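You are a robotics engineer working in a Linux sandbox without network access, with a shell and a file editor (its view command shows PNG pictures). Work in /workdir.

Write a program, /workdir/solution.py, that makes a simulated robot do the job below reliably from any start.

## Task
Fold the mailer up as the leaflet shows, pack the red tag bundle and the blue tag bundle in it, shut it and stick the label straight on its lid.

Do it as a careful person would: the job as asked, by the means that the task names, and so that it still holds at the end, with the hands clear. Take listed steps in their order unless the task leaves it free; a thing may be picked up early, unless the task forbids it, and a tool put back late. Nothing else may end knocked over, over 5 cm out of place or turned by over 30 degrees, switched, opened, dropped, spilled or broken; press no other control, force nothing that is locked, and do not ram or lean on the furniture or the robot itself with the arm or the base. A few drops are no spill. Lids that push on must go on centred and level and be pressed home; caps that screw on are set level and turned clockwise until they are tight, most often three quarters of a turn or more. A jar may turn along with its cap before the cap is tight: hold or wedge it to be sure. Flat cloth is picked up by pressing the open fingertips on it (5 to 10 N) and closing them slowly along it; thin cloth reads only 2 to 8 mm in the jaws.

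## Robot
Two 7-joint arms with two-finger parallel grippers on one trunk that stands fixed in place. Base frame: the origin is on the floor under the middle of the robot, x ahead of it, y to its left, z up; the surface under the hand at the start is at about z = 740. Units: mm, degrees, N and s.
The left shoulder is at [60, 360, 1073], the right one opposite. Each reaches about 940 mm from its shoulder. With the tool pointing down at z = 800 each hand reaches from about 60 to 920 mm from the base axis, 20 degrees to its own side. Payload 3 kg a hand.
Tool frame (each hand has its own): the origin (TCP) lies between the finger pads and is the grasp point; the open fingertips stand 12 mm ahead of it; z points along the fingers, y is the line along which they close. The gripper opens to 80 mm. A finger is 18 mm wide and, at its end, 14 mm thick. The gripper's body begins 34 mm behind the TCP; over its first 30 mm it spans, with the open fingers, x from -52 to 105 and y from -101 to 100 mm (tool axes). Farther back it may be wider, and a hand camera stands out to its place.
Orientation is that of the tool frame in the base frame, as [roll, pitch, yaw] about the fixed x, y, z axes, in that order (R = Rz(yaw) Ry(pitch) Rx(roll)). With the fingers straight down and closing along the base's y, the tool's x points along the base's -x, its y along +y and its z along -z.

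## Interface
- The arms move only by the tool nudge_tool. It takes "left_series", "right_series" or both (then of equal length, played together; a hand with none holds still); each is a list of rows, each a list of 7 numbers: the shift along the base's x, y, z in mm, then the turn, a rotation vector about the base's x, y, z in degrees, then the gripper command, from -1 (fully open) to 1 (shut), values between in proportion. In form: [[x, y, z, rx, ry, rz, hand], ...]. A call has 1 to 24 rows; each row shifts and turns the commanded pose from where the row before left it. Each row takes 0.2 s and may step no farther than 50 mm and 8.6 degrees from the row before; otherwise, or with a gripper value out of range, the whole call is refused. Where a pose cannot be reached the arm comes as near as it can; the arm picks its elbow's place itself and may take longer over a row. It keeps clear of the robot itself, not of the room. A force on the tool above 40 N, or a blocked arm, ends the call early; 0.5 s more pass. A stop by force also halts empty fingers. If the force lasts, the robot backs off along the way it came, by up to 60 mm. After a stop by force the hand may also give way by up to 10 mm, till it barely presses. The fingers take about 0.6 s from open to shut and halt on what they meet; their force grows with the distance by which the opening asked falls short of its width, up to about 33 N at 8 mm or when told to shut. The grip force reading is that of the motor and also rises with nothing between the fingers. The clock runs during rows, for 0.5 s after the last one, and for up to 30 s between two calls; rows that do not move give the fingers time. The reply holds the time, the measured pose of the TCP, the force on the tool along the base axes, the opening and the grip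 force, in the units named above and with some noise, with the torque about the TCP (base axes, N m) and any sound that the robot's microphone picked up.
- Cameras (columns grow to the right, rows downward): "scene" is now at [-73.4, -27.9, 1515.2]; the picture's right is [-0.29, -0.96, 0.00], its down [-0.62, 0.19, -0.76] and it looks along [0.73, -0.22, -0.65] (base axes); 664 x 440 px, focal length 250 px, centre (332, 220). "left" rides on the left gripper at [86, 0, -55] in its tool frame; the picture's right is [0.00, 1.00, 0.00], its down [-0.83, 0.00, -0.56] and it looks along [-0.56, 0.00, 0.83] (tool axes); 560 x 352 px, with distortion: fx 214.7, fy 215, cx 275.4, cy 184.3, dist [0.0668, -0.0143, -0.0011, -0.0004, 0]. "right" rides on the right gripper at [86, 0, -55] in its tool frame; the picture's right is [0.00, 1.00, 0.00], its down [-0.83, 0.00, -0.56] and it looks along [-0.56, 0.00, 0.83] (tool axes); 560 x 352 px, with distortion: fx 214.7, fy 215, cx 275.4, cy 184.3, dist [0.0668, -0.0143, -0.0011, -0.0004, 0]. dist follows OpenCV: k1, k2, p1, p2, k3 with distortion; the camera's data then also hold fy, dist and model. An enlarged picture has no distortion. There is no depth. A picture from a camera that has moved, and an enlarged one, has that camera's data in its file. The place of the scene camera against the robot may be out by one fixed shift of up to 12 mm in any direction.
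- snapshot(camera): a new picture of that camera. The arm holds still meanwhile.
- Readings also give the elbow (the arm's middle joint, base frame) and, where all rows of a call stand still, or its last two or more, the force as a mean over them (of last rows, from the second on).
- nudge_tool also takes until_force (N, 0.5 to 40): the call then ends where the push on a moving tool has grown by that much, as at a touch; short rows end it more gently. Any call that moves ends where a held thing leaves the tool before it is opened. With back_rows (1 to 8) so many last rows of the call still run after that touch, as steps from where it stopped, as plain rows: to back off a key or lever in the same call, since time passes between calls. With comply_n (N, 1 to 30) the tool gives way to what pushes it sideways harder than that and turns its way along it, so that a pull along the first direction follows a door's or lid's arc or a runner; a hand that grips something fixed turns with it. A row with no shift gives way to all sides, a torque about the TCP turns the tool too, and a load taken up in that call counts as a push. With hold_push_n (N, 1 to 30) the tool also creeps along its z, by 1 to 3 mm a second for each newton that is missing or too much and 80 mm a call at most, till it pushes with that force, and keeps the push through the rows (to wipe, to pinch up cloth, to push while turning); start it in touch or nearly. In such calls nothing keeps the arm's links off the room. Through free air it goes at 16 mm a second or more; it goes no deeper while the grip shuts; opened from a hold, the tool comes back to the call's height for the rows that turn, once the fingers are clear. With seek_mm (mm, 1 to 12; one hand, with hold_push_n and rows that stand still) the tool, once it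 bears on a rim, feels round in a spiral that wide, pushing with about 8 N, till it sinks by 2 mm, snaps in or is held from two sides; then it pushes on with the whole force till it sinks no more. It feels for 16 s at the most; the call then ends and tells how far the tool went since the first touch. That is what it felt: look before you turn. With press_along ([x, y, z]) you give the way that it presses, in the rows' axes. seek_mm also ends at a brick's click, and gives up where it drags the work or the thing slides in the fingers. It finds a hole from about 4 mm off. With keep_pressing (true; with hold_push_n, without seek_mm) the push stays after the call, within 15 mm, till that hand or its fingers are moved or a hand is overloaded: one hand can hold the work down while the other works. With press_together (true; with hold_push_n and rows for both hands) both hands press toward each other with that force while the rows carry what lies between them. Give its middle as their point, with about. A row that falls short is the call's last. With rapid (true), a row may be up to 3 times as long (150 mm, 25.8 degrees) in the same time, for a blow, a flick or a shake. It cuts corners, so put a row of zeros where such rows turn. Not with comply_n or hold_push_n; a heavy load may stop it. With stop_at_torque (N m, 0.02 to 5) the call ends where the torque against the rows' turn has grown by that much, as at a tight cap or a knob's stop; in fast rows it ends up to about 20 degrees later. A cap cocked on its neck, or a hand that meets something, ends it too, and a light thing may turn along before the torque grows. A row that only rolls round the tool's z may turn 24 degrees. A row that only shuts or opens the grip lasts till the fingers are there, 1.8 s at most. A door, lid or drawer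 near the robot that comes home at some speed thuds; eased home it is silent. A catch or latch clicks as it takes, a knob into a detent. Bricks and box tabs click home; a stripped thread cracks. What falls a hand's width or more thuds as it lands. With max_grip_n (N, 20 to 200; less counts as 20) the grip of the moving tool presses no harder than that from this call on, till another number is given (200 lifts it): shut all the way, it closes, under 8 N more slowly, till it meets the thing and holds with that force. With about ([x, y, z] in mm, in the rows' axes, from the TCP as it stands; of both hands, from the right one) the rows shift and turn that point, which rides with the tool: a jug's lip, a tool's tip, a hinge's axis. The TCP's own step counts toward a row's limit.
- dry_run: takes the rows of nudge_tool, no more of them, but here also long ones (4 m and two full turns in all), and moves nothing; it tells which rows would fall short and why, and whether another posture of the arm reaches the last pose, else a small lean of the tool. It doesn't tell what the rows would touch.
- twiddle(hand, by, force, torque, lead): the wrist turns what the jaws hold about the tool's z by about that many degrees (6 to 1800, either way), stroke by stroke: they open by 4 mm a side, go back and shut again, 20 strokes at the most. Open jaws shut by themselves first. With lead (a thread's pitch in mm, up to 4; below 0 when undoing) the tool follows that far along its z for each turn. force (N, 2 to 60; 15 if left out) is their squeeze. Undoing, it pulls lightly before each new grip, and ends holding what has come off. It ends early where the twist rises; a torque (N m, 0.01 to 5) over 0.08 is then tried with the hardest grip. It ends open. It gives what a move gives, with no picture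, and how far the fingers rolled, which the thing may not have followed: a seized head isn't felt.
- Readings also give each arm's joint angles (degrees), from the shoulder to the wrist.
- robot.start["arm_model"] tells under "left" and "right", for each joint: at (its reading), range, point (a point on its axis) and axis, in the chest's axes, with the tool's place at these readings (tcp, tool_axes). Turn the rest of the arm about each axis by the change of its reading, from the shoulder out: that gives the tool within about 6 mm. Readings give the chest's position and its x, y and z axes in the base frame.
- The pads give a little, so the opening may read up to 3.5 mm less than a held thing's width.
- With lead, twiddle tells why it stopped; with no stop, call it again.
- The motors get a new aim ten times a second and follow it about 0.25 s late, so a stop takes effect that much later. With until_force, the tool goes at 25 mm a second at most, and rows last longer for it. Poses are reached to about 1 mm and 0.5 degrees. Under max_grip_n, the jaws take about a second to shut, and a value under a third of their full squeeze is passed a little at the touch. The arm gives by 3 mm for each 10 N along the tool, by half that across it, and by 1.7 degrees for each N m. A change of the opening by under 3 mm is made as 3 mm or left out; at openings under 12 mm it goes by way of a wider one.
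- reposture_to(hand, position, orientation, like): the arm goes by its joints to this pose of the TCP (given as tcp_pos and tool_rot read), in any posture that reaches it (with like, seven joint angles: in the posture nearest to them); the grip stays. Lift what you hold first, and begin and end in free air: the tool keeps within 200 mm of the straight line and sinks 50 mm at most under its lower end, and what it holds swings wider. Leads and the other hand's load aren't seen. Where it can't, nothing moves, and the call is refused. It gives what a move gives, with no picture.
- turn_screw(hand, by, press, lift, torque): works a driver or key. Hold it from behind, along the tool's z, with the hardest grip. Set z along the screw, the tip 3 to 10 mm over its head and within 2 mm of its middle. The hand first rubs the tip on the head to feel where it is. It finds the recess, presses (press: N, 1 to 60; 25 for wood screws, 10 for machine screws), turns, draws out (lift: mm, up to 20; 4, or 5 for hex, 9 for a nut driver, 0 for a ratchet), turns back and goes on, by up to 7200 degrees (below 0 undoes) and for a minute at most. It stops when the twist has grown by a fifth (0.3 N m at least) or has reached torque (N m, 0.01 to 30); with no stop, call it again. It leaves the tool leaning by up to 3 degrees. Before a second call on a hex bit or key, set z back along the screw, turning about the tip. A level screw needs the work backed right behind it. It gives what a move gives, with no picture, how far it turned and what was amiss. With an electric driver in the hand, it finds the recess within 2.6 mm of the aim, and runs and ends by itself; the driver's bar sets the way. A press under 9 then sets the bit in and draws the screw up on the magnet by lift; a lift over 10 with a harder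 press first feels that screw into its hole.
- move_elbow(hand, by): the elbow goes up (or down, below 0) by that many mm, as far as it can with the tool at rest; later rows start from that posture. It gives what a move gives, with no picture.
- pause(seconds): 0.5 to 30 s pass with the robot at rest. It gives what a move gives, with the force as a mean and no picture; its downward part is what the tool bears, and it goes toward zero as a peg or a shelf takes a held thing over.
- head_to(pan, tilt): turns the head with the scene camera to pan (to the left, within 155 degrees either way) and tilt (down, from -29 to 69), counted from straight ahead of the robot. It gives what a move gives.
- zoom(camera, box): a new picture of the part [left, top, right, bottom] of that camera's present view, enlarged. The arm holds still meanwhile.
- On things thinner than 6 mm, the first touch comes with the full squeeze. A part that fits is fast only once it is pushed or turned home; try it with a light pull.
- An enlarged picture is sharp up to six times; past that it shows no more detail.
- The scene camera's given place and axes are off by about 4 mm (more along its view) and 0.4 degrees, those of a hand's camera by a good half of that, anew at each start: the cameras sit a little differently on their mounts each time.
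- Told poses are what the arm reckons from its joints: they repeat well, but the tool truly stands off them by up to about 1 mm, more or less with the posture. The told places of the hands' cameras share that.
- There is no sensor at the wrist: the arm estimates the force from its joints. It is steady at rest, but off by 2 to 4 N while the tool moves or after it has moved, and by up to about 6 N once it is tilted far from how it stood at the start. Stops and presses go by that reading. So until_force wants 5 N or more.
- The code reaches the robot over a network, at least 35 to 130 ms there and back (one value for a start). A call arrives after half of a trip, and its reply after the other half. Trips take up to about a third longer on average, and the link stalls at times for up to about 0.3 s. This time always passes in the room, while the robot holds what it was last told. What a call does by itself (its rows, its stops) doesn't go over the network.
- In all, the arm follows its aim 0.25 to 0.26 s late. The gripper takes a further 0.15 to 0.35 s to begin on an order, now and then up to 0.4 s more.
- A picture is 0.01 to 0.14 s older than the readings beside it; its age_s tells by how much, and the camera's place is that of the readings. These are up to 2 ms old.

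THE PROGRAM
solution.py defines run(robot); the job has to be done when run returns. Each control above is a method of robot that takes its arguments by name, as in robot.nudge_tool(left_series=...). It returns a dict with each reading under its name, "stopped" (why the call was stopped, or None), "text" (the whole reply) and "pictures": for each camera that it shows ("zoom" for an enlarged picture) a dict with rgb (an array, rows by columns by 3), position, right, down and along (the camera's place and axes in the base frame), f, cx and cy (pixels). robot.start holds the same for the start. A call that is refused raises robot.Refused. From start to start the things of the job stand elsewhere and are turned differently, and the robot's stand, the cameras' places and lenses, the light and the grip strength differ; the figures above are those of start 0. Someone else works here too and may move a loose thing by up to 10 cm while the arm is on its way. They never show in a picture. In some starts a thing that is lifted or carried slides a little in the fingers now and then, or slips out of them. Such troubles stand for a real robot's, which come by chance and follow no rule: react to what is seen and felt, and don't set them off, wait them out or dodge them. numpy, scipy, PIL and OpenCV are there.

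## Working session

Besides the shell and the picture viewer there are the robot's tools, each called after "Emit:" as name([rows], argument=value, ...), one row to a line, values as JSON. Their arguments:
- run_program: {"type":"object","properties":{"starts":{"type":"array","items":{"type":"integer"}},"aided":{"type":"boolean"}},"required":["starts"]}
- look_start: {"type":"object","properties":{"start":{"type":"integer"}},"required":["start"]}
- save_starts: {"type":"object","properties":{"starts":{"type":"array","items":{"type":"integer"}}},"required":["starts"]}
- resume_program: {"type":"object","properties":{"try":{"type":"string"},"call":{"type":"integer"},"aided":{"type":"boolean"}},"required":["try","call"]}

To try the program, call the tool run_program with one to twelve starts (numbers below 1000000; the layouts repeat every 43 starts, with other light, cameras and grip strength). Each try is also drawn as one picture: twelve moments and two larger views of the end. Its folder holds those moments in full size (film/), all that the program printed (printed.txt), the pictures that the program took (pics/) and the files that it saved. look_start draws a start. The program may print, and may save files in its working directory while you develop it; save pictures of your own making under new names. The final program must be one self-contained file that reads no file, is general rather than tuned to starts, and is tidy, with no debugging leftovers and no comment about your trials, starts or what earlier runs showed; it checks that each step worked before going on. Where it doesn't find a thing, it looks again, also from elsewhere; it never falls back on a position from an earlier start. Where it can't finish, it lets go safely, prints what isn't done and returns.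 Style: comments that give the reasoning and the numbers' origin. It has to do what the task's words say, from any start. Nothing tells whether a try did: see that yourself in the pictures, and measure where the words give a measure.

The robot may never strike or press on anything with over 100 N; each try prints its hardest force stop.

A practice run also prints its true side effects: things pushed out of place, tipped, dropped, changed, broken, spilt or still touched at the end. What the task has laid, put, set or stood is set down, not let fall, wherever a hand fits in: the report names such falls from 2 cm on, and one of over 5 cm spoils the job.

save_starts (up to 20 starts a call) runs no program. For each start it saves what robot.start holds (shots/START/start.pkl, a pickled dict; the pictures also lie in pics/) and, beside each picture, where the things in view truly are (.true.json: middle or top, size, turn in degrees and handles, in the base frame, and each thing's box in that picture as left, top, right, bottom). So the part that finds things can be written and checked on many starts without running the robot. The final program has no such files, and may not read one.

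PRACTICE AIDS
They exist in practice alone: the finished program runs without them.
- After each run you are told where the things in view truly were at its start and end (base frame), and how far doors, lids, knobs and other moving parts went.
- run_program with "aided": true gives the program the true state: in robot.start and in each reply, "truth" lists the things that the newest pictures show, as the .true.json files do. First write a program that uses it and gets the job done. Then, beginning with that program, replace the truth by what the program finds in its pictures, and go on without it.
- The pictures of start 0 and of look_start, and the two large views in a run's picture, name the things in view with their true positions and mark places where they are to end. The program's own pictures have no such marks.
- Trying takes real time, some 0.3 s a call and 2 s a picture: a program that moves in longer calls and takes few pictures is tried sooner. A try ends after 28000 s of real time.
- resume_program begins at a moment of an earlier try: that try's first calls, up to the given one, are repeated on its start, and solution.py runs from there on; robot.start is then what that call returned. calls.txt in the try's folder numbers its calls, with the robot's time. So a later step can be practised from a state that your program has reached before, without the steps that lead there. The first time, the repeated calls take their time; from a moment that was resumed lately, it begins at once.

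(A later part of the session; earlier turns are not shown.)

```bash
cd /workdir; ls; ls dev; wc -l dev/*.py; cat dev/lib.py
```

```text
__pycache__
dev
pics
runs
shots
solution.py
start0
t.png
t0.png
t1.png
t2.png
tab.py
a1.py
a2.py
card.py
chain.py
e1.py
e2.py
e3.py
e4.py
e5.py
e6.py
e7.py
e8.py
e9.py
fake.py
geo.py
k1.py
k2.py
k3.py
k4.py
k5.py
k6.py
kin.py
lay.py
lib.py
mk.sh
mont.py
r.py
s1.py
s2.py
s3.py
s4.py
sim.py
util.py
   19 dev/a1.py
   17 dev/a2.py
   46 dev/card.py
   21 dev/chain.py
   25 dev/e1.py
   24 dev/e2.py
   17 dev/e3.py
   17 dev/e4.py
   39 dev/e5.py
   18 dev/e6.py
   10 dev/e7.py
   12 dev/e8.py
   12 dev/e9.py
   58 dev/fake.py
   23 dev/geo.py
   15 dev/k1.py
   31 dev/k2.py
    7 dev/k3.py
   18 dev/k4.py
    4 dev/k5.py
    9 dev/k6.py
   28 dev/kin.py
    7 dev/lay.py
  130 dev/lib.py
   13 dev/mont.py
    2 dev/r.py
   28 dev/s1.py
   81 dev/s2.py
   52 dev/s3.py
   47 dev/s4.py
    7 dev/sim.py
   28 dev/util.py
  865 total
import numpy as np, cv2, pickle, math
from PIL import Image
from scipy.spatial.transform import Rotation as Rot
np.set_printoptions(precision=1,suppress=True,linewidth=160)
def rot(axis,deg):
    a=np.asarray(axis,float); return Rot.from_rotvec(a/np.linalg.norm(a)*np.radians(deg)).as_matrix()
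X,Y,Z=np.eye(3)
def frame(z,x):
    z=np.asarray(z,float); z=z/np.linalg.norm(z); x=np.asarray(x,float); x=x-z*(x@z); x/=np.linalg.norm(x)
    return np.column_stack([x,np.cross(z,x),z])
DOWN=frame(-Z,-X)
def gcmd(w): return float(np.clip(1-w/40,-1,1))
class Abort(SystemExit): pass
class Bot:
    def __init__(s,robot):
        s.r=robot; s.last=robot.start; s.T={}; s.n=0
        s.cmd={h:s.pose(h) for h in('left','right')}
        s.w={h:(0 if s.last[h+'_gripper_width']<8 else s.last[h+'_gripper_width']) for h in('left','right')}
        s.note(robot.start)
    def note(s,r):
        if 'left_tcp_pos' in r: s.last=r
        for x in r.get('truth',[]): s.T[x['name']]=x
        return r
    def pose(s,h):
        return np.array(s.last[h+'_tcp_pos'],float),Rot.from_euler('xyz',s.last[h+'_tool_rot'],degrees=True).as_matrix()
    def sync(s,hs=('left','right')):
        for h in hs: s.cmd[h]=s.pose(h)
    def force(s,h): return np.array(s.last[h+'_wrist_force'])
    def rows(s,ways,step=40,turn=8):
        hs=list(ways); cur={h:(*s.cmd[h],s.w[h]) for h in hs}; out={h:[] for h in hs}
        for k in range(max(len(v) for v in ways.values())):
            d={}; n=1
            for h in hs:
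                t=ways[h][min(k,len(ways[h])-1)]
                p=cur[h][0] if t[0] is None else np.array(t[0],float); R=cur[h][1] if len(t)<2 or t[1] is None else t[1]; w=cur[h][2] if len(t)<3 or t[2] is None else t[2]
                dp=p-cur[h][0]; dr=np.degrees(Rot.from_matrix(R@cur[h][1].T).as_rotvec())
                n=max(n,math.ceil(np.linalg.norm(dp)/step-1e-6),math.ceil(np.linalg.norm(dr)/turn-1e-6)); d[h]=(dp,dr,w); cur[h]=(p,R,w)
            for h in hs: out[h]+=[[*map(float,d[h][0]/n),*map(float,d[h][1]/n),gcmd(d[h][2])]]*n
        return out,cur
    def move(s,left=None,right=None,step=40,turn=8,quiet=False,**kw):
        ways={h:(v if isinstance(v,list) else [v]) for h,v in(('left',left),('right',right)) if v is not None}
        out,cur=s.rows(ways,step,turn); n=len(next(iter(out.values())))
        for i in range(0,n,24):
            r=s.note(s.r.nudge_tool(**{h+'_series':v[i:i+24] for h,v in out.items()},**kw))
            odd=[l for l in r['text'].split('\n') if not any(l.startswith(a) for a in('time_s','stops so far','left_','right_','chest','head','left joints','right joints'))]
            if odd and not quiet: print('   !',[o[:110 if 'as was asked' in o else 500] for o in odd])
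            bad=r['stopped'] or 'out of reach' in r['text']
            if bad: break
        for h in ways:
            s.w[h]=cur[h][2]; s.cmd[h]=cur[h][:2] if not bad else s.pose(h)
        if r['stopped']: s.cmd={h:s.pose(h) for h in s.cmd}
        if r['stopped'] and 'left the tool' in r['text']: return s.move(**{h:v[-1:]*2 for h,v in ways.items()},step=step,turn=turn,**kw)
        if bad and 'until_force' not in kw and 'stop_at_torque' not in kw: s.state('ABORT'); s.joints(); raise Abort
        return r
    def state(s,tag='',hs='lr'):
        o=[]
        for h in('left','right'):
            p,R=s.pose(h); M=getattr(s,'M',None) or Fr([0,0],0); f=lambda v,n=0:','.join('%.*f'%(n,x) for x in v)
            if h[0] in hs: o.append('%s %s e%s F%s w%.1f g%.0f'%(h[0],f(M.inv(p),1),f(M.R.T@(p-s.cmd[h][0]),1),f(M.R.T@s.force(h),1),s.last[h+'_gripper_width'],s.last[h+'_gripper_force']))
        print(tag,' | '.join(o))
    def joints(s,tag=''):
        print(tag,*['%s q%s el%s'%(h[0],np.round(s.last[h+'_joint angles']).astype(int).tolist(),np.round(s.last[h+'_elbow']).astype(int).tolist()) for h in('left','right')])
    def pic(s,name,cam='scene',box=None):
        r=s.r.zoom(camera=cam,box=[int(v) for v in box]) if box is not None else s.r.snapshot(camera=cam)
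        s.note(r); s.fresh=r.get('truth',[]); p=r['pictures']['zoom' if box is not None else cam]
        if name:
            Image.fromarray(p['rgb']).save('p_'+name+'.png'); pickle.dump(p,open('p_'+name+'.pkl','wb'))
        return p
class Fr:
    def __init__(s,c,yaw): s.c=np.array([c[0],c[1],740.]); s.R=rot(Z,yaw); s.yaw=yaw
    def __call__(s,x,y,z): return s.c+s.R@np.array([x,y,z],float)
    def d(s,x,y,z=0): return s.R@np.array([x,y,z],float)
    def inv(s,p): return s.R.T@(np.asarray(p)-s.c)
def short(n): return ''.join(w[0] for w in n.split()[1:]).upper()
def angles(b,tag='',cam='scene',name=None,box=None):
    b.pic(name,cam,box)
    m=[x for x in b.fresh if x['name']=='mailer']
    print(tag,' '.join('%s=%.*f'%(short(x['name']),abs(x['now'])<10,x['now']) for x in sorted(b.fresh,key=lambda x:x['name']) if abs(x.get('now',0))>.6 and (not getattr(b,'only',0) or short(x['name']) in b.only)),m and '@%.0f,%.0f,%.0f y%.0f t%.0f'%(*m[0]['centre'],m[0]['yaw'],m[0]['tilt']))
def proj(p,Xw):
    d=np.asarray(Xw,float)-p['position']; z=d@p['along']
    return np.stack([p['cx']+p['f']*(d@p['right'])/z,p['cy']+p['f']*(d@p['down'])/z],-1)
def view(b,name,c,r=220):
    p=b.r.start['pictures']['scene'] if 'scene' in b.r.start.get('pictures',{}) else None
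    if p is None:
        if not hasattr(b,'sc'): b.sc=b.pic(None)
        p=b.sc
    u=proj(p,c); k=r*p['f']/np.linalg.norm(c-p['position'])
    angles(b,name,'scene',name,[u[0]-k,u[1]-k*.66,u[0]+k,u[1]+k*.66])
def tool(M,cam,lean=(1,0),deg=0):
    "tool down, camera toward cam (mailer axes), wrist leaning toward lean by deg"
    R=frame(-Z,M.d(*cam))
    return rot(np.cross(Z,M.d(*lean)),deg)@R
TIP=12.4
def cs(a): return np.array([np.cos(np.radians(a)),np.sin(np.radians(a))])
def lin(a,b,step): return np.linspace(a,b,max(1,math.ceil(abs(b-a)/step-1e-6))+1)[1:]
class Flap:
    "crease point c on the table, inward direction u, camera along cam; roll rho>0 leans the wrist inward"
    def __init__(s,c,u,cam): s.c=np.array(c,float); s.u=u; s.cam=cam; s.ax=np.cross(Z,u)
    def R(s,rho,pitch=0): return rot(s.ax,rho)@rot(np.cross(Z,s.cam),pitch)@frame(-Z,s.cam)
    def pose(s,u,h,rho,w,e=0,t=0,pitch=0):
        "the tool point (e along the closing line inward, t toward the tip) lies at (u,h)"
        Q=rot(s.ax,rho)
        return (s.c+s.u*u+Z*h-Q@(s.u*e-Z*t),s.R(rho,pitch),w)
    def arc(s,r,th,rho,w,e=0,t=0,pitch=0):
        return s.pose(-r*cs(th)[0],1.25+r*cs(th)[1],rho,w,e,t,pitch)
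def frame_of(b):
    m=b.T['mailer']; b.M=Fr(m['centre'],m['yaw']); return b.M
def up(t,d): return (t[0]+Z*d,)+tuple(t[1:])
def wrap(a): return (a+180)%360-180
def az(a): return np.array([*cs(a),0])
def hand(cam,lean=0,deg=0):
    "tool down, camera toward azimuth cam, wrist leaning by deg toward azimuth lean"
    return rot(np.cross(Z,az(lean)),deg)@frame(-Z,az(cam))
def reach(h,p,R):
    "distance from the shoulder to the wrist (719 at full stretch)"
    d=np.asarray(p)-207*R[:,2]-np.array([60,360 if h=='left' else -360,1073]); a=d@R[:,2]
    return np.hypot(a,np.sqrt(d@d-a*a)-88)
def posture(b,h,pose,like):
    p,R=pose[:2]
    r=b.note(b.r.reposture_to(hand=h,position=[float(v) for v in p],orientation=[float(v) for v in Rot.from_matrix(R).as_euler('xyz',degrees=True)],like=[float(v) for v in like]))
    b.sync([h])
    if r['stopped']: print('   ! posture',r['stopped']); raise Abort
def mark(b,tag,cam=None,hs='lr',name=None):
    if type(b.r).__name__=='Fake': return b.r.report(tag)
    if hs: b.state(tag,hs)
    if cam: angles(b,'  ',cam,name)
def wait(b,s): b.note(b.r.pause(seconds=s))
HOME=dict(left=(np.array([470,470,1030.]),hand(180)),right=(np.array([470,-370,1030.]),hand(180)))
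QH=dict(left=[-12,-10,0,140,0,50,-12],right=[-12,-10,0,140,0,50,-12])
def home(b,h): posture(b,h,HOME[h],QH[h])
```

```bash
cd /workdir; cat dev/s1.py; echo ------; cat dev/s2.py
```

```text
def drag(b,goal,depth=2.5):
    RL,RR=hand(90,90,15),hand(270,270,15)
    for k in range(9):
        angles(b,'drag'); M=frame_of(b)
        turn=wrap(goal.yaw-M.yaw); c0=M(0,40,0); d=goal(0,40,0)-c0
        miss=(goal(44,-111,0)-M(44,-111,0))[0]
        if abs(turn)<7 and abs(miss)<7 and abs(d[1])<15: break
        da=np.clip(turn*1.25+8*np.sign(turn)*(abs(turn)>4),-70,70); n=np.linalg.norm(d); c1=c0+d*(1+min(.1*n+4,12)/n); r=105
        def at(s,z):
            c=c0+(c1-c0)*s; d=r*az(90+da*(s-.5))
            return (c+d+Z*z,RL,0),(c-d+Z*z,RR,0)
        def go(l,**kw): b.move(left=[x[0] for x in l],right=[x[1] for x in l],**kw)
        go([at(0,150)]); go([at(0,23)]*2); b.sync(); go([at(0,16.8-depth)]*2,step=3)
        n=max(np.linalg.norm(c1-c0)+abs(np.radians(da))*r,1)/8
        go([at(s,16.8-depth) for s in lin(0,1,1/n)]); b.state('end')
        go([at(1,25)],step=4); go([at(1,120)])
        b.move(left=(b.cmd['left'][0]+[0,120,30],),right=(b.cmd['right'][0]+[0,-120,30],))
def edge_of(b):
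    return {561:437,395:285,576:437,601:485}[round(b.T['mailer']['centre'][0])]
def park(b,xe):
    for n,y in(('red tag bundle',380),('blue tag bundle',490)):
        t=b.T[n]; p=np.array([*t['centre'][:2],740+17.]); a=180+(t['yaw']+90)%180-90-30
        a=a+30 if a+30>100 else a+210
        R=hand(a); q=np.array([xe+52,y,740+17.5]); R2=hand(90)
        b.move(left=[(p+Z*130,R,70),(p,R,70)]); b.move(left=[(p,R,0)]*5,max_grip_n=20); b.state('grip','l')
        b.move(left=[(p+Z*90,),(q+Z*90,R2),(q+Z*10,)]); b.move(left=[(q,),(q,R2,60),(q,),(q,)],step=5); b.move(left=(q+Z*130,),max_grip_n=200)
def run(robot):
    b=Bot(robot); xe=edge_of(b); park(b,xe); drag(b,Fr([min(xe-35,380)+111,94],-90))
------
XA=50; XB=-50; WALL=90
def front_pinch(G,th,w=0,h=0,beta=0):
    return Flap(G(XA,54-108*cs(beta)[0],h+108*cs(beta)[1]),G.d(0,1),G.d(1,0)).arc(46 if beta>10 else 47,th,th-90,w)
def places(b,xe):
    b.xe=xe; b.H=Fr([490+(xe-285)*.35,0],-22); b.W=Fr([590,50],-72)
def front_wall(b,M):
    b.M=M; F=Flap(M(XA,54,0),M.d(0,1),M.d(1,0)); L=165; w=46; rho=-27; K=58
    hold=lambda z,y=88:(M(-48,y,z),tool(M,(0,-1),(0,1),35),80)
    hook=lambda th,out=0:F.arc(L+out,th,rho,w,-w/2,TIP-15)
    posture(b,'left',hold(200,140),[-22,56,50,105,-25,72,30]); posture(b,'right',up(hook(-1,out=25),170),[15,40,40,133,-105,40,52]); mark(b,'above',hs='')
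    b.move(right=[hook(-1,out=25)]*2,left=[hold(26)]*2); b.sync()
    b.move(right=[hook(-1)]*2,left=[hold(13)]*2,step=6); mark(b,'held')
    b.move(right=[hook(t) for t in lin(-1,K,3)]); mark(b,'kink','right')
    pin=lambda beta,w=0:front_pinch(M,90+rho,w,beta=beta)
    b.move(right=[pin(K-2,20),pin(K-2),pin(K-2),pin(K-2)]); mark(b,'pinch','right'); wait(b,3)
    b.move(right=[pin(t) for t in lin(K-2,30,5)])
    b.move(left=[hold(40,98),hold(200,140),(HOME['left'][0],)]); mark(b,'let go',hs='')
    G=Fr([max(M.c[0],b.xe+110),M.c[1]],M.yaw); b.M=G
    b.move(right=[front_pinch(G,70,beta=30)]+[front_pinch(G,70,beta=t) for t in lin(30,3,5)]+[front_pinch(G,70,beta=t) for t in lin(3,0,.75)],step=15); mark(b,'down','right','r')
    b.move(right=[front_pinch(G,t) for t in lin(70,126,5)]); mark(b,'126','right','r')
    b.move(right=[front_pinch(G,t) for t in lin(126,80,6)]); mark(b,'80','right','r')
    b.M=H=b.H; b.move(right=[front_pinch(Fr(G.c+(H.c-G.c)*t,G.yaw+(H.yaw-G.yaw)*t),80,h=1) for t in lin(0,1,.08)],step=20); mark(b,'turned','right','r')
def front_over(b,G,top=170):
    b.M=G
    def tip(t,x=-20,w=30,r=42):
        return Flap(G(x,-54,0),G.d(0,1),G.d(1,0)).pose(-r*cs(t)[0]-1.25*cs(t)[1],1.25+r*cs(t)[1]-1.25*cs(t)[0],0,w,-w/2,TIP)
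    b.move(right=[front_pinch(G,75)]+[front_pinch(G,75,30)]*3+[tip(62,XA),tip(62)]); mark(b,'tip','right')
    b.move(right=[tip(t) for t in [*lin(62,125,6),*lin(125,152,3)]]); mark(b,'top','right')
    for t in lin(152,top,6): b.move(right=[tip(t-3),tip(t),tip(t)]); mark(b,'top%d'%t,'right','r',name='top%d'%t)
    wait(b,4); mark(b,'waited','right','r')
    b.move(right=[tip(t) for t in lin(top,72,7)]+[front_pinch(G,86,30)]); mark(b,'sprung','right')
    b.move(right=[front_pinch(G,86)]*4); mark(b,'pinch','right')
def tuck_pinch(G,th,w=0,h=0,back=0,lag=0,s=1,pitch=25):
    F=Flap(G(s*XB,54,h),G.d(0,-1),G.d(-s,0))
    e=162*np.array([-cs(th)[0],cs(th)[1]])+(40+back)*np.array([-cs(th-lag)[0],cs(th-lag)[1]])
    return F.pose(e[0],e[1]+1.25,th-lag-90,w,pitch=pitch)
def back_wall(b,t0=24,top=149):
    b.M=G=b.H; W=b.W
    tp=lambda *a,**k:tuck_pinch(*a,pitch=6,**k)
    posture(b,'left',up(tp(G,t0,80,back=60,lag=-15),120),[10,40,0,110,60,90,-60]); mark(b,'ready','left',name='c0')
    b.move(left=[tp(G,t0,80,back=60,lag=-10),tp(G,t0,80,lag=-10)]); b.move(left=[tp(G,t0,0,lag=-10)]*4); mark(b,'pinch')
    if b.last['left_gripper_width']<2: raise Abort
    front_over(b,G)
    b.move(left=[tp(G,t,h=-1,lag=np.interp(t,[t0,36],[-10,0])) for t in lin(t0,55,4)]); mark(b,'55','left')
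    way=[(Fr(G.c+(W.c-G.c)*t*t,G.yaw+(W.yaw-G.yaw)*t),55+35*t) for t in lin(0,1,.07)]; b.M=W
    b.move(left=[tp(F,t) for F,t in way],right=[front_pinch(F,86,h=1) for F,t in way],step=20); mark(b,'carried','right'); wait(b,2)
    b.move(left=[tp(W,83,h=-1),tp(W,76,h=-2,lag=-7)]); mark(b,'eased','right')
    p,R,_=front_pinch(W,86)
    b.move(right=[(p,R,0)]+[(p,R,40)]*3+[(p-R[:,2]*45,)]); mark(b,'free','right')
    flap=lambda z:(W(180,0,z),tool(W,(1,0),(1,0),0),56)
    b.move(right=[flap(100),flap(24)]); b.sync(['right']); b.move(right=[flap(12)]*2,step=4); mark(b,'flap','right')
    at=lambda t:tp(W,t,h=0,lag=np.interp(t,[76,90,100,top],[-7,0,0,14]))
    b.move(left=[at(t) for t in lin(76,top,5)]); mark(b,'over','right'); wait(b,4)
    b.move(left=[at(t) for t in lin(top,WALL,5)]); mark(b,'back','right')
    b.move(left=[tp(W,WALL,30)]*3+[holder(W,1,30)]); mark(b,'loose','right')
    b.move(left=[holder(W,1)]*4+[holder(W,1,h=-1)]); mark(b,'held','right')
    b.move(right=[flap(30),flap(150)]); mark(b,'flap off','right',hs='')
def holder(G,s,w=0,h=0): return tuck_pinch(G,90.5,w,h,lag=-3.5,s=s)
def ear(G,s,back,wall,th,r,h,w,e=0,t=0,yaw=None,pitch=0,cam=1):
    "the tool point (e along the closing line toward the ear's outer side, t toward the tip) lies r from the hinge and h up it"
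    k=1 if back else -1
    v=G.d(0,k*cs(wall)[0],cs(wall)[1]); n=G.d(0,-k*cs(wall)[1],cs(wall)[0]); x=G.d(s,0)
    along=lambda a:x*cs(a)[0]+n*cs(a)[1]
    yaw=th if yaw is None else yaw
    R=frame(-v*cs(pitch)[0]-along(yaw)*cs(pitch)[1],cam*along(yaw))
    c=G(85*s,54*k,1.25)+v*h+along(th)*r
    return c-along(yaw-90)*e-R[:,2]*t,R,w
def back_ear(W,s,th):
    f=lambda a,v:np.interp(th,a,v); w=f([0,20,60,90,130],[80,62,72,72,28])
    return ear(W,s,True,88,th,f([0,90,130],[42,43,42]),f([0,20,45],[24,32,36]),w,e=w/2-f([90,130],[1.25,7]),t=8,yaw=np.clip(th,0,90),pitch=f([0,20,45,60,90,130],[34,37,27,20,19,22]))
def ears(b,s,F=87):
    W=b.M=b.W; h='right' if s>0 else 'left'; go=lambda l,**k:b.move(**{h:l},**k)
    push=lambda th:back_ear(W,s,th)
    p,R,w=push(-18); out=(p+W.d(60*s,0,45),R,w)
    posture(b,h,up(out,120),[10,45,20,110,-30,70,-40]); go([out,push(-18)]); b.sync([h]); mark(b,'behind',h)
    go([push(t) for t in lin(-18,128,6)]); mark(b,'back ear',h); wait(b,4)
    go([push(t) for t in lin(128,70,10)]+[(push(70)[0]+W.d(10*s,-30,90),)]); mark(b,'out',h,h[0])
    pin=lambda th,w=0,hh=38:ear(W,s,False,F+3,th,35,hh,w,cam=-1)
    go([pin(0,76,120),pin(0,76)]); go([pin(0)]*4); mark(b,'pinch',h,h[0])
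    go([pin(t) for t in lin(0,132,7)]); mark(b,'front ear',h); wait(b,4)
    go([pin(t) for t in lin(132,86,7)]+[pin(86,30)]*3+[pin(86,30,110)]); mark(b,'ears',h)
```

```bash
cd /workdir; cat dev/s3.py; echo ------; cat dev/s4.py; echo -----; cat dev/r.py; cat dev/mk.sh
```

```text
def side(b,s):
    W=b.M=b.W; h,o=('right','left')[::s]; go=lambda l,**k:b.move(**{h:l},**k); hold=lambda l,**k:b.move(**{o:l},**k)
    F=Flap(W(88.3*s,0,0),W.d(-s,0),W.d(0,-1))
    D=24; A=6.5
    hook=lambda x,z,w=76:F.pose(88.3-x,z,-35,w,-w/2,TIP-D)
    posture(b,h,up(hook(234,30),170),[5,40,10,110,-10,50,-10]); mark(b,'over',hs='')
    def tilt(a):
        p,R,w=holder(W,s,h=-.5); Q=rot(W.d(0,-s),a); c=W(-211*s,0,0); return c+Q@(p-c),Q@R,w
    def edge():
        if b.T: print("    edge",W.inv(b.T["mailer %s inner wall"%h]["handles"][0]))
    b.move(**{h:[hook(234,30)],o:[tilt(A)]}); mark(b,'lifted',h); edge()
    go([hook(205,30)]*2,step=8); mark(b,'hooked',h,h[0],name='hook'); edge()
    def lift(t):
        w=np.interp(t,[25,50],[76,24]); return F.arc(120,t,-35,w,-w/2,TIP-D,pitch=np.interp(t,[30,70],[0,10]))
    b.move(**{o:[tilt(a) for a in lin(A,0,1.5)]+[holder(W,s,h=-1)],h:[lift(t) for t in np.linspace(16,24,6)]}); mark(b,'lowered',h)
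    go([lift(t) for t in lin(24,82,4)]); mark(b,'raised',h); wait(b,3)
    go([lift(t) for t in lin(82,42,8)]); p,R,_=lift(38); go([(p,R,50),(p-R[:,2]*40,),]); mark(b,'sprung',h,h[0])
def roll(b,s):
    W=b.M=b.W; h,o=('right','left')[::s]; go=lambda l,**k:b.move(**{h:l},**k); w=50
    F=Flap(W(88.3*s,-8,0),W.d(-s,0),W.d(0,-1)); back=w/2+14
    def push(t,out=0):
        return F.pose(-104*cs(t)[0]-1.25*cs(t)[1]-np.interp(t,[35,75],[14,0])-out,1.25+104*cs(t)[1],-30,w,back,TIP,pitch=8)
    def over(a):
        d=np.interp(a,[0,90],[47,58]); return F.pose(d*cs(a)[1]-1.25*cs(a)[0],58.25+d*cs(a)[0]+1.25*cs(a)[1],np.interp(a,[0,80],[-30,0]),w,back,TIP,pitch=np.interp(a,[40,90],[8,4]))
    go([up(push(38,35),70),push(38,35)]); b.sync([h]); mark(b,'behind',h,h[0])
    go([push(t) for t in lin(34,90,5)]); mark(b,'upright',h,name='r0')
    go([over(a) for a in lin(0,45,7)]); mark(b,'45',h,name='r1')
    go([over(a) for a in lin(45,90,7)]); mark(b,'90',h,name='r2')
    dn=lambda z,w=w,x=-5:F.pose(x,z,0,w,-w/2,TIP,pitch=4)
    go([dn(42),dn(42,w,-3),dn(24,w,-3)],step=4); mark(b,'down',h,name='r3')
    go([dn(20,38,-2)]*2+[dn(18,26,-2)]*2); mark(b,'26',h,h[0],name='r4')
    if b.last[h+'_gripper_width']>30: raise Abort
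    dn=lambda z,rho,w=15:F.pose(-1.25,z,rho,w,-w/2,TIP-41)
    go([dn(59,0)]*4); go([dn(55,0)]*2+[dn(55,6.5)]*2,turn=1); mark(b,'rolled',h,h[0])
    go([dn(z,5) for z in(53,51,49,47,47,47)]); mark(b,'pressed',h,h[0])
    go([dn(60,3)]*2+[dn(61,3,24)]*3+[wall_grip(W,s,24)]); mark(b,'off',h,h[0],name='r6')
def wall_grip(G,s,w=0,z=44,y=-8):
    return G(85*s,y,z),frame(-Z,G.d(0,-1)),w
def between(A,B,t): return Fr(A.c+(B.c-A.c)*t,A.yaw+(B.yaw-A.yaw)*t)
def let_go_tuck(b,G,s):
    o=('right','left')[::s][1]; p,R,_=holder(G,s)
    b.move(**{o:[(p,R,40)]*3+[(p-R[:,2]*50,),(p-R[:,2]*50+G.d(-150*s,0,20),)]})
def take_tuck(b,G,s):
    o=('right','left')[::s][1]; p,R,_=holder(G,s,h=1)
    posture(b,o,(p-R[:,2]*50+G.d(-60*s,0,10),R),[21,15,2,124,38,26,-82])
    b.move(**{o:[(p-R[:,2]*50,R,60),(p,R,60)]}); b.move(**{o:[(p,R,0)]*4+[holder(G,s,h=-1)]}); mark(b,'tuck',o,o[0])
def switch(b):
    W=b.W; W2=Fr([W.c[0],-W.c[1]],-180-W.yaw)
    b.move(right=[wall_grip(W,1)]*4); let_go_tuck(b,W,1); mark(b,'wall','right')
    b.M=b.W=W2; b.move(right=[wall_grip(between(W,W2,t),1) for t in lin(0,1,.1)]); mark(b,'moved','right','r')
    b.move(right=[wall_grip(W2,1,30)]*3+[wall_grip(W2,1,30,90),(W2(150,-60,200),)])
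    take_tuck(b,W2,-1)
------
def pack(b,G):
    b.M=G; R2=frame(-Z,G.d(0,-1)); OFF=30; ZG=19
    for n,x in(('red tag bundle',30),('blue tag bundle',-30)):
        if b.T: t=b.T[n]
        else: t=dict(centre=[b.xe+52,380 if x>0 else 490],yaw=90)
        a=90+wrap(2*(t['yaw']-90))/2; R=hand(a); p=np.array([*t['centre'][:2],740+ZG])+az(a)*OFF
        b.move(left=[(p+Z*130,R,70),(p,R,70)]); b.move(left=[(p,R,0)]*5,max_grip_n=20); mark(b,'grip',hs='l')
        q=lambda z,y=0:G(x,3-OFF+y,z)
        b.move(left=[(p+Z*110,),(G(-150,-110,120),R2),(q(100,-60),),(q(82,-40),),(q(82),),(q(40),)]); b.move(left=[(q(27.5),)]*2+[(q(27.5),R2,45)]*3,step=5); mark(b,'put',hs='l')
        b.move(left=[(q(80),),(q(100,-60),),(G(-150,-110,130),)],max_grip_n=200); mark(b,'packed','left',name='pack')
def wing_pose(G,s,th,w,r=47,p=20,yaw=0,dx=0,dy=0):
    "front finger's tip rolls on the wing's outer face"
    c,n=np.array([cs(th)[0],-cs(th)[1]]),np.array([cs(th)[1],cs(th)[0]])
    e,r=(w/2+14,r) if th<=90 else (w/2,r-14)
    x,y=np.array([77+dx,50+dy])+r*c+1.25*n+[9*cs(p)[1],0]
    R=frame(G.d(-s*cs(p)[0],0,-cs(p)[1]),Z)
    return G(s*x,y+e,120)-R[:,2]*TIP,R,w
def wing(b,G,s,p=25):
    b.M=G; h='right' if s>0 else 'left'; go=lambda l,**k:b.move(**{h:l},**k)
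    at=lambda th,w=50,**k:wing_pose(G,s,th,w,p=p,**k)
    q,R,w=at(-15,20,r=45); out=(q+G.d(45*s,0,0),R,w)
    posture(b,h,up(out,30),[5,45,-10,100,80,70,-20]); go([out,at(-15,20,r=45)]); b.sync([h]); mark(b,'behind',h,name='w0')
    go([at(t,np.interp(t,[0,70],[20,48]),r=np.interp(t,[0,90],[43,47])) for t in lin(-15,90,8)]); mark(b,'90',h,name='w1')
    go([at(t,np.interp(t,[90,125,156],[48,34,16])) for t in lin(90,156,8)]); mark(b,'156',h,name='w2'); wait(b,2)
    go([at(t,np.interp(t,[90,125,156],[48,34,16])) for t in lin(156,91,10)]+[(at(91,48)[0]+G.d(60*s,0,0),)]); mark(b,'wing',h,name='w3')
def anchor(G,s,z,lean=42,w=56):
    R=tool(G,(s,0),(s,0),lean)
    return G(89.6*s,0,z)-R[:,2]*TIP,R,w
def probe(G,s,phi,th,b,side,x=0,rho=20,lean=15):
    "an edge of the shut fingertips (side 1 front, -1 rear) bears on the tuck b from its crease (on the lid where b<0)"
    dL=np.array([-cs(phi)[0],cs(phi)[1]]); d=np.array([-cs(phi-th)[0],cs(phi-th)[1]])
    P=np.array([54,58.25])+104.6*dL+b*d+1.25*np.array([d[1],-d[0]])
    return Flap(G(x*s,0,0),G.d(0,-1),G.d(-s,0)).pose(-P[0],P[1],rho,0,14*side,TIP+9*np.tan(np.radians(lean)),pitch=lean)
def close(b,G,s=1,B=39):
    b.M=G; h,o=('right','left')[::s]; go=lambda l,**k:b.move(**{o:l},**k); hold=lambda l,**k:b.move(**{h:l},**k)
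    posture(b,h,(anchor(G,s,130)[0]+G.d(40*s,0),anchor(G,s,0)[1]),[-5,46,29,105,35,40,-119]); hold([anchor(G,s,68)]*2); b.sync([h]); hold([anchor(G,s,51)]*2,step=3); mark(b,'anchor',h)
    push=lambda t:probe(G,s,t,0,42,1,rho=np.interp(t,[10,60],[20,-5]))
    posture(b,o,up(push(97),45),[22,28,-2,99,18,45,-63]); go([push(97)]); mark(b,'behind',o)
    go([push(t) for t in lin(97,4,5)]); mark(b,'4',h,name='c1')
    way=[(1,8),(1.2,18),(2,30),(3.2,45),(5.2,60),(8,72),(13,80),(19,88),(26,97),(32,106),(34,111)]
    for phi,th in way: go([probe(G,s,phi,th,B,-1)]*2,step=5); mark(b,'%d,%d'%(phi,th),h,name='v%d'%th)
    go([probe(G,s,t,111,B,-1) for t in lin(34,23,2)]); mark(b,'in',h,name='c2')
    p,R,_=probe(G,s,23,111,B,-1); go([(p+G.d(0,-14,3),),(p+G.d(0,-14,55),)],step=5); mark(b,'let',h,name='c3')
    top=lambda t:probe(G,s,t,0,-15,1,rho=8)
    go([up(top(30),8)]+[top(t) for t in lin(30,10,3)]); mark(b,'10',h,o[0])
    go([top(t) for t in lin(10,-3,2)]); mark(b,'shut',h,o[0],name='c4')
    go([top(10),up(top(10),100)]); mark(b,'off',h,o[0],name='c5'); hold([anchor(G,s,70),anchor(G,s,160)]); wait(b,20); mark(b,'20s',h,o[0],name='c6')
-----
def run(robot):
    b=Bot(robot); places(b,437); G=b.M=b.W=Fr([594,-51],-108.6); b.only='L TF'.split(); close(b,G,-1)
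#!/bin/bash
cd /workdir; cat "$@" > solution.py; python3 -m py_compile solution.py
```

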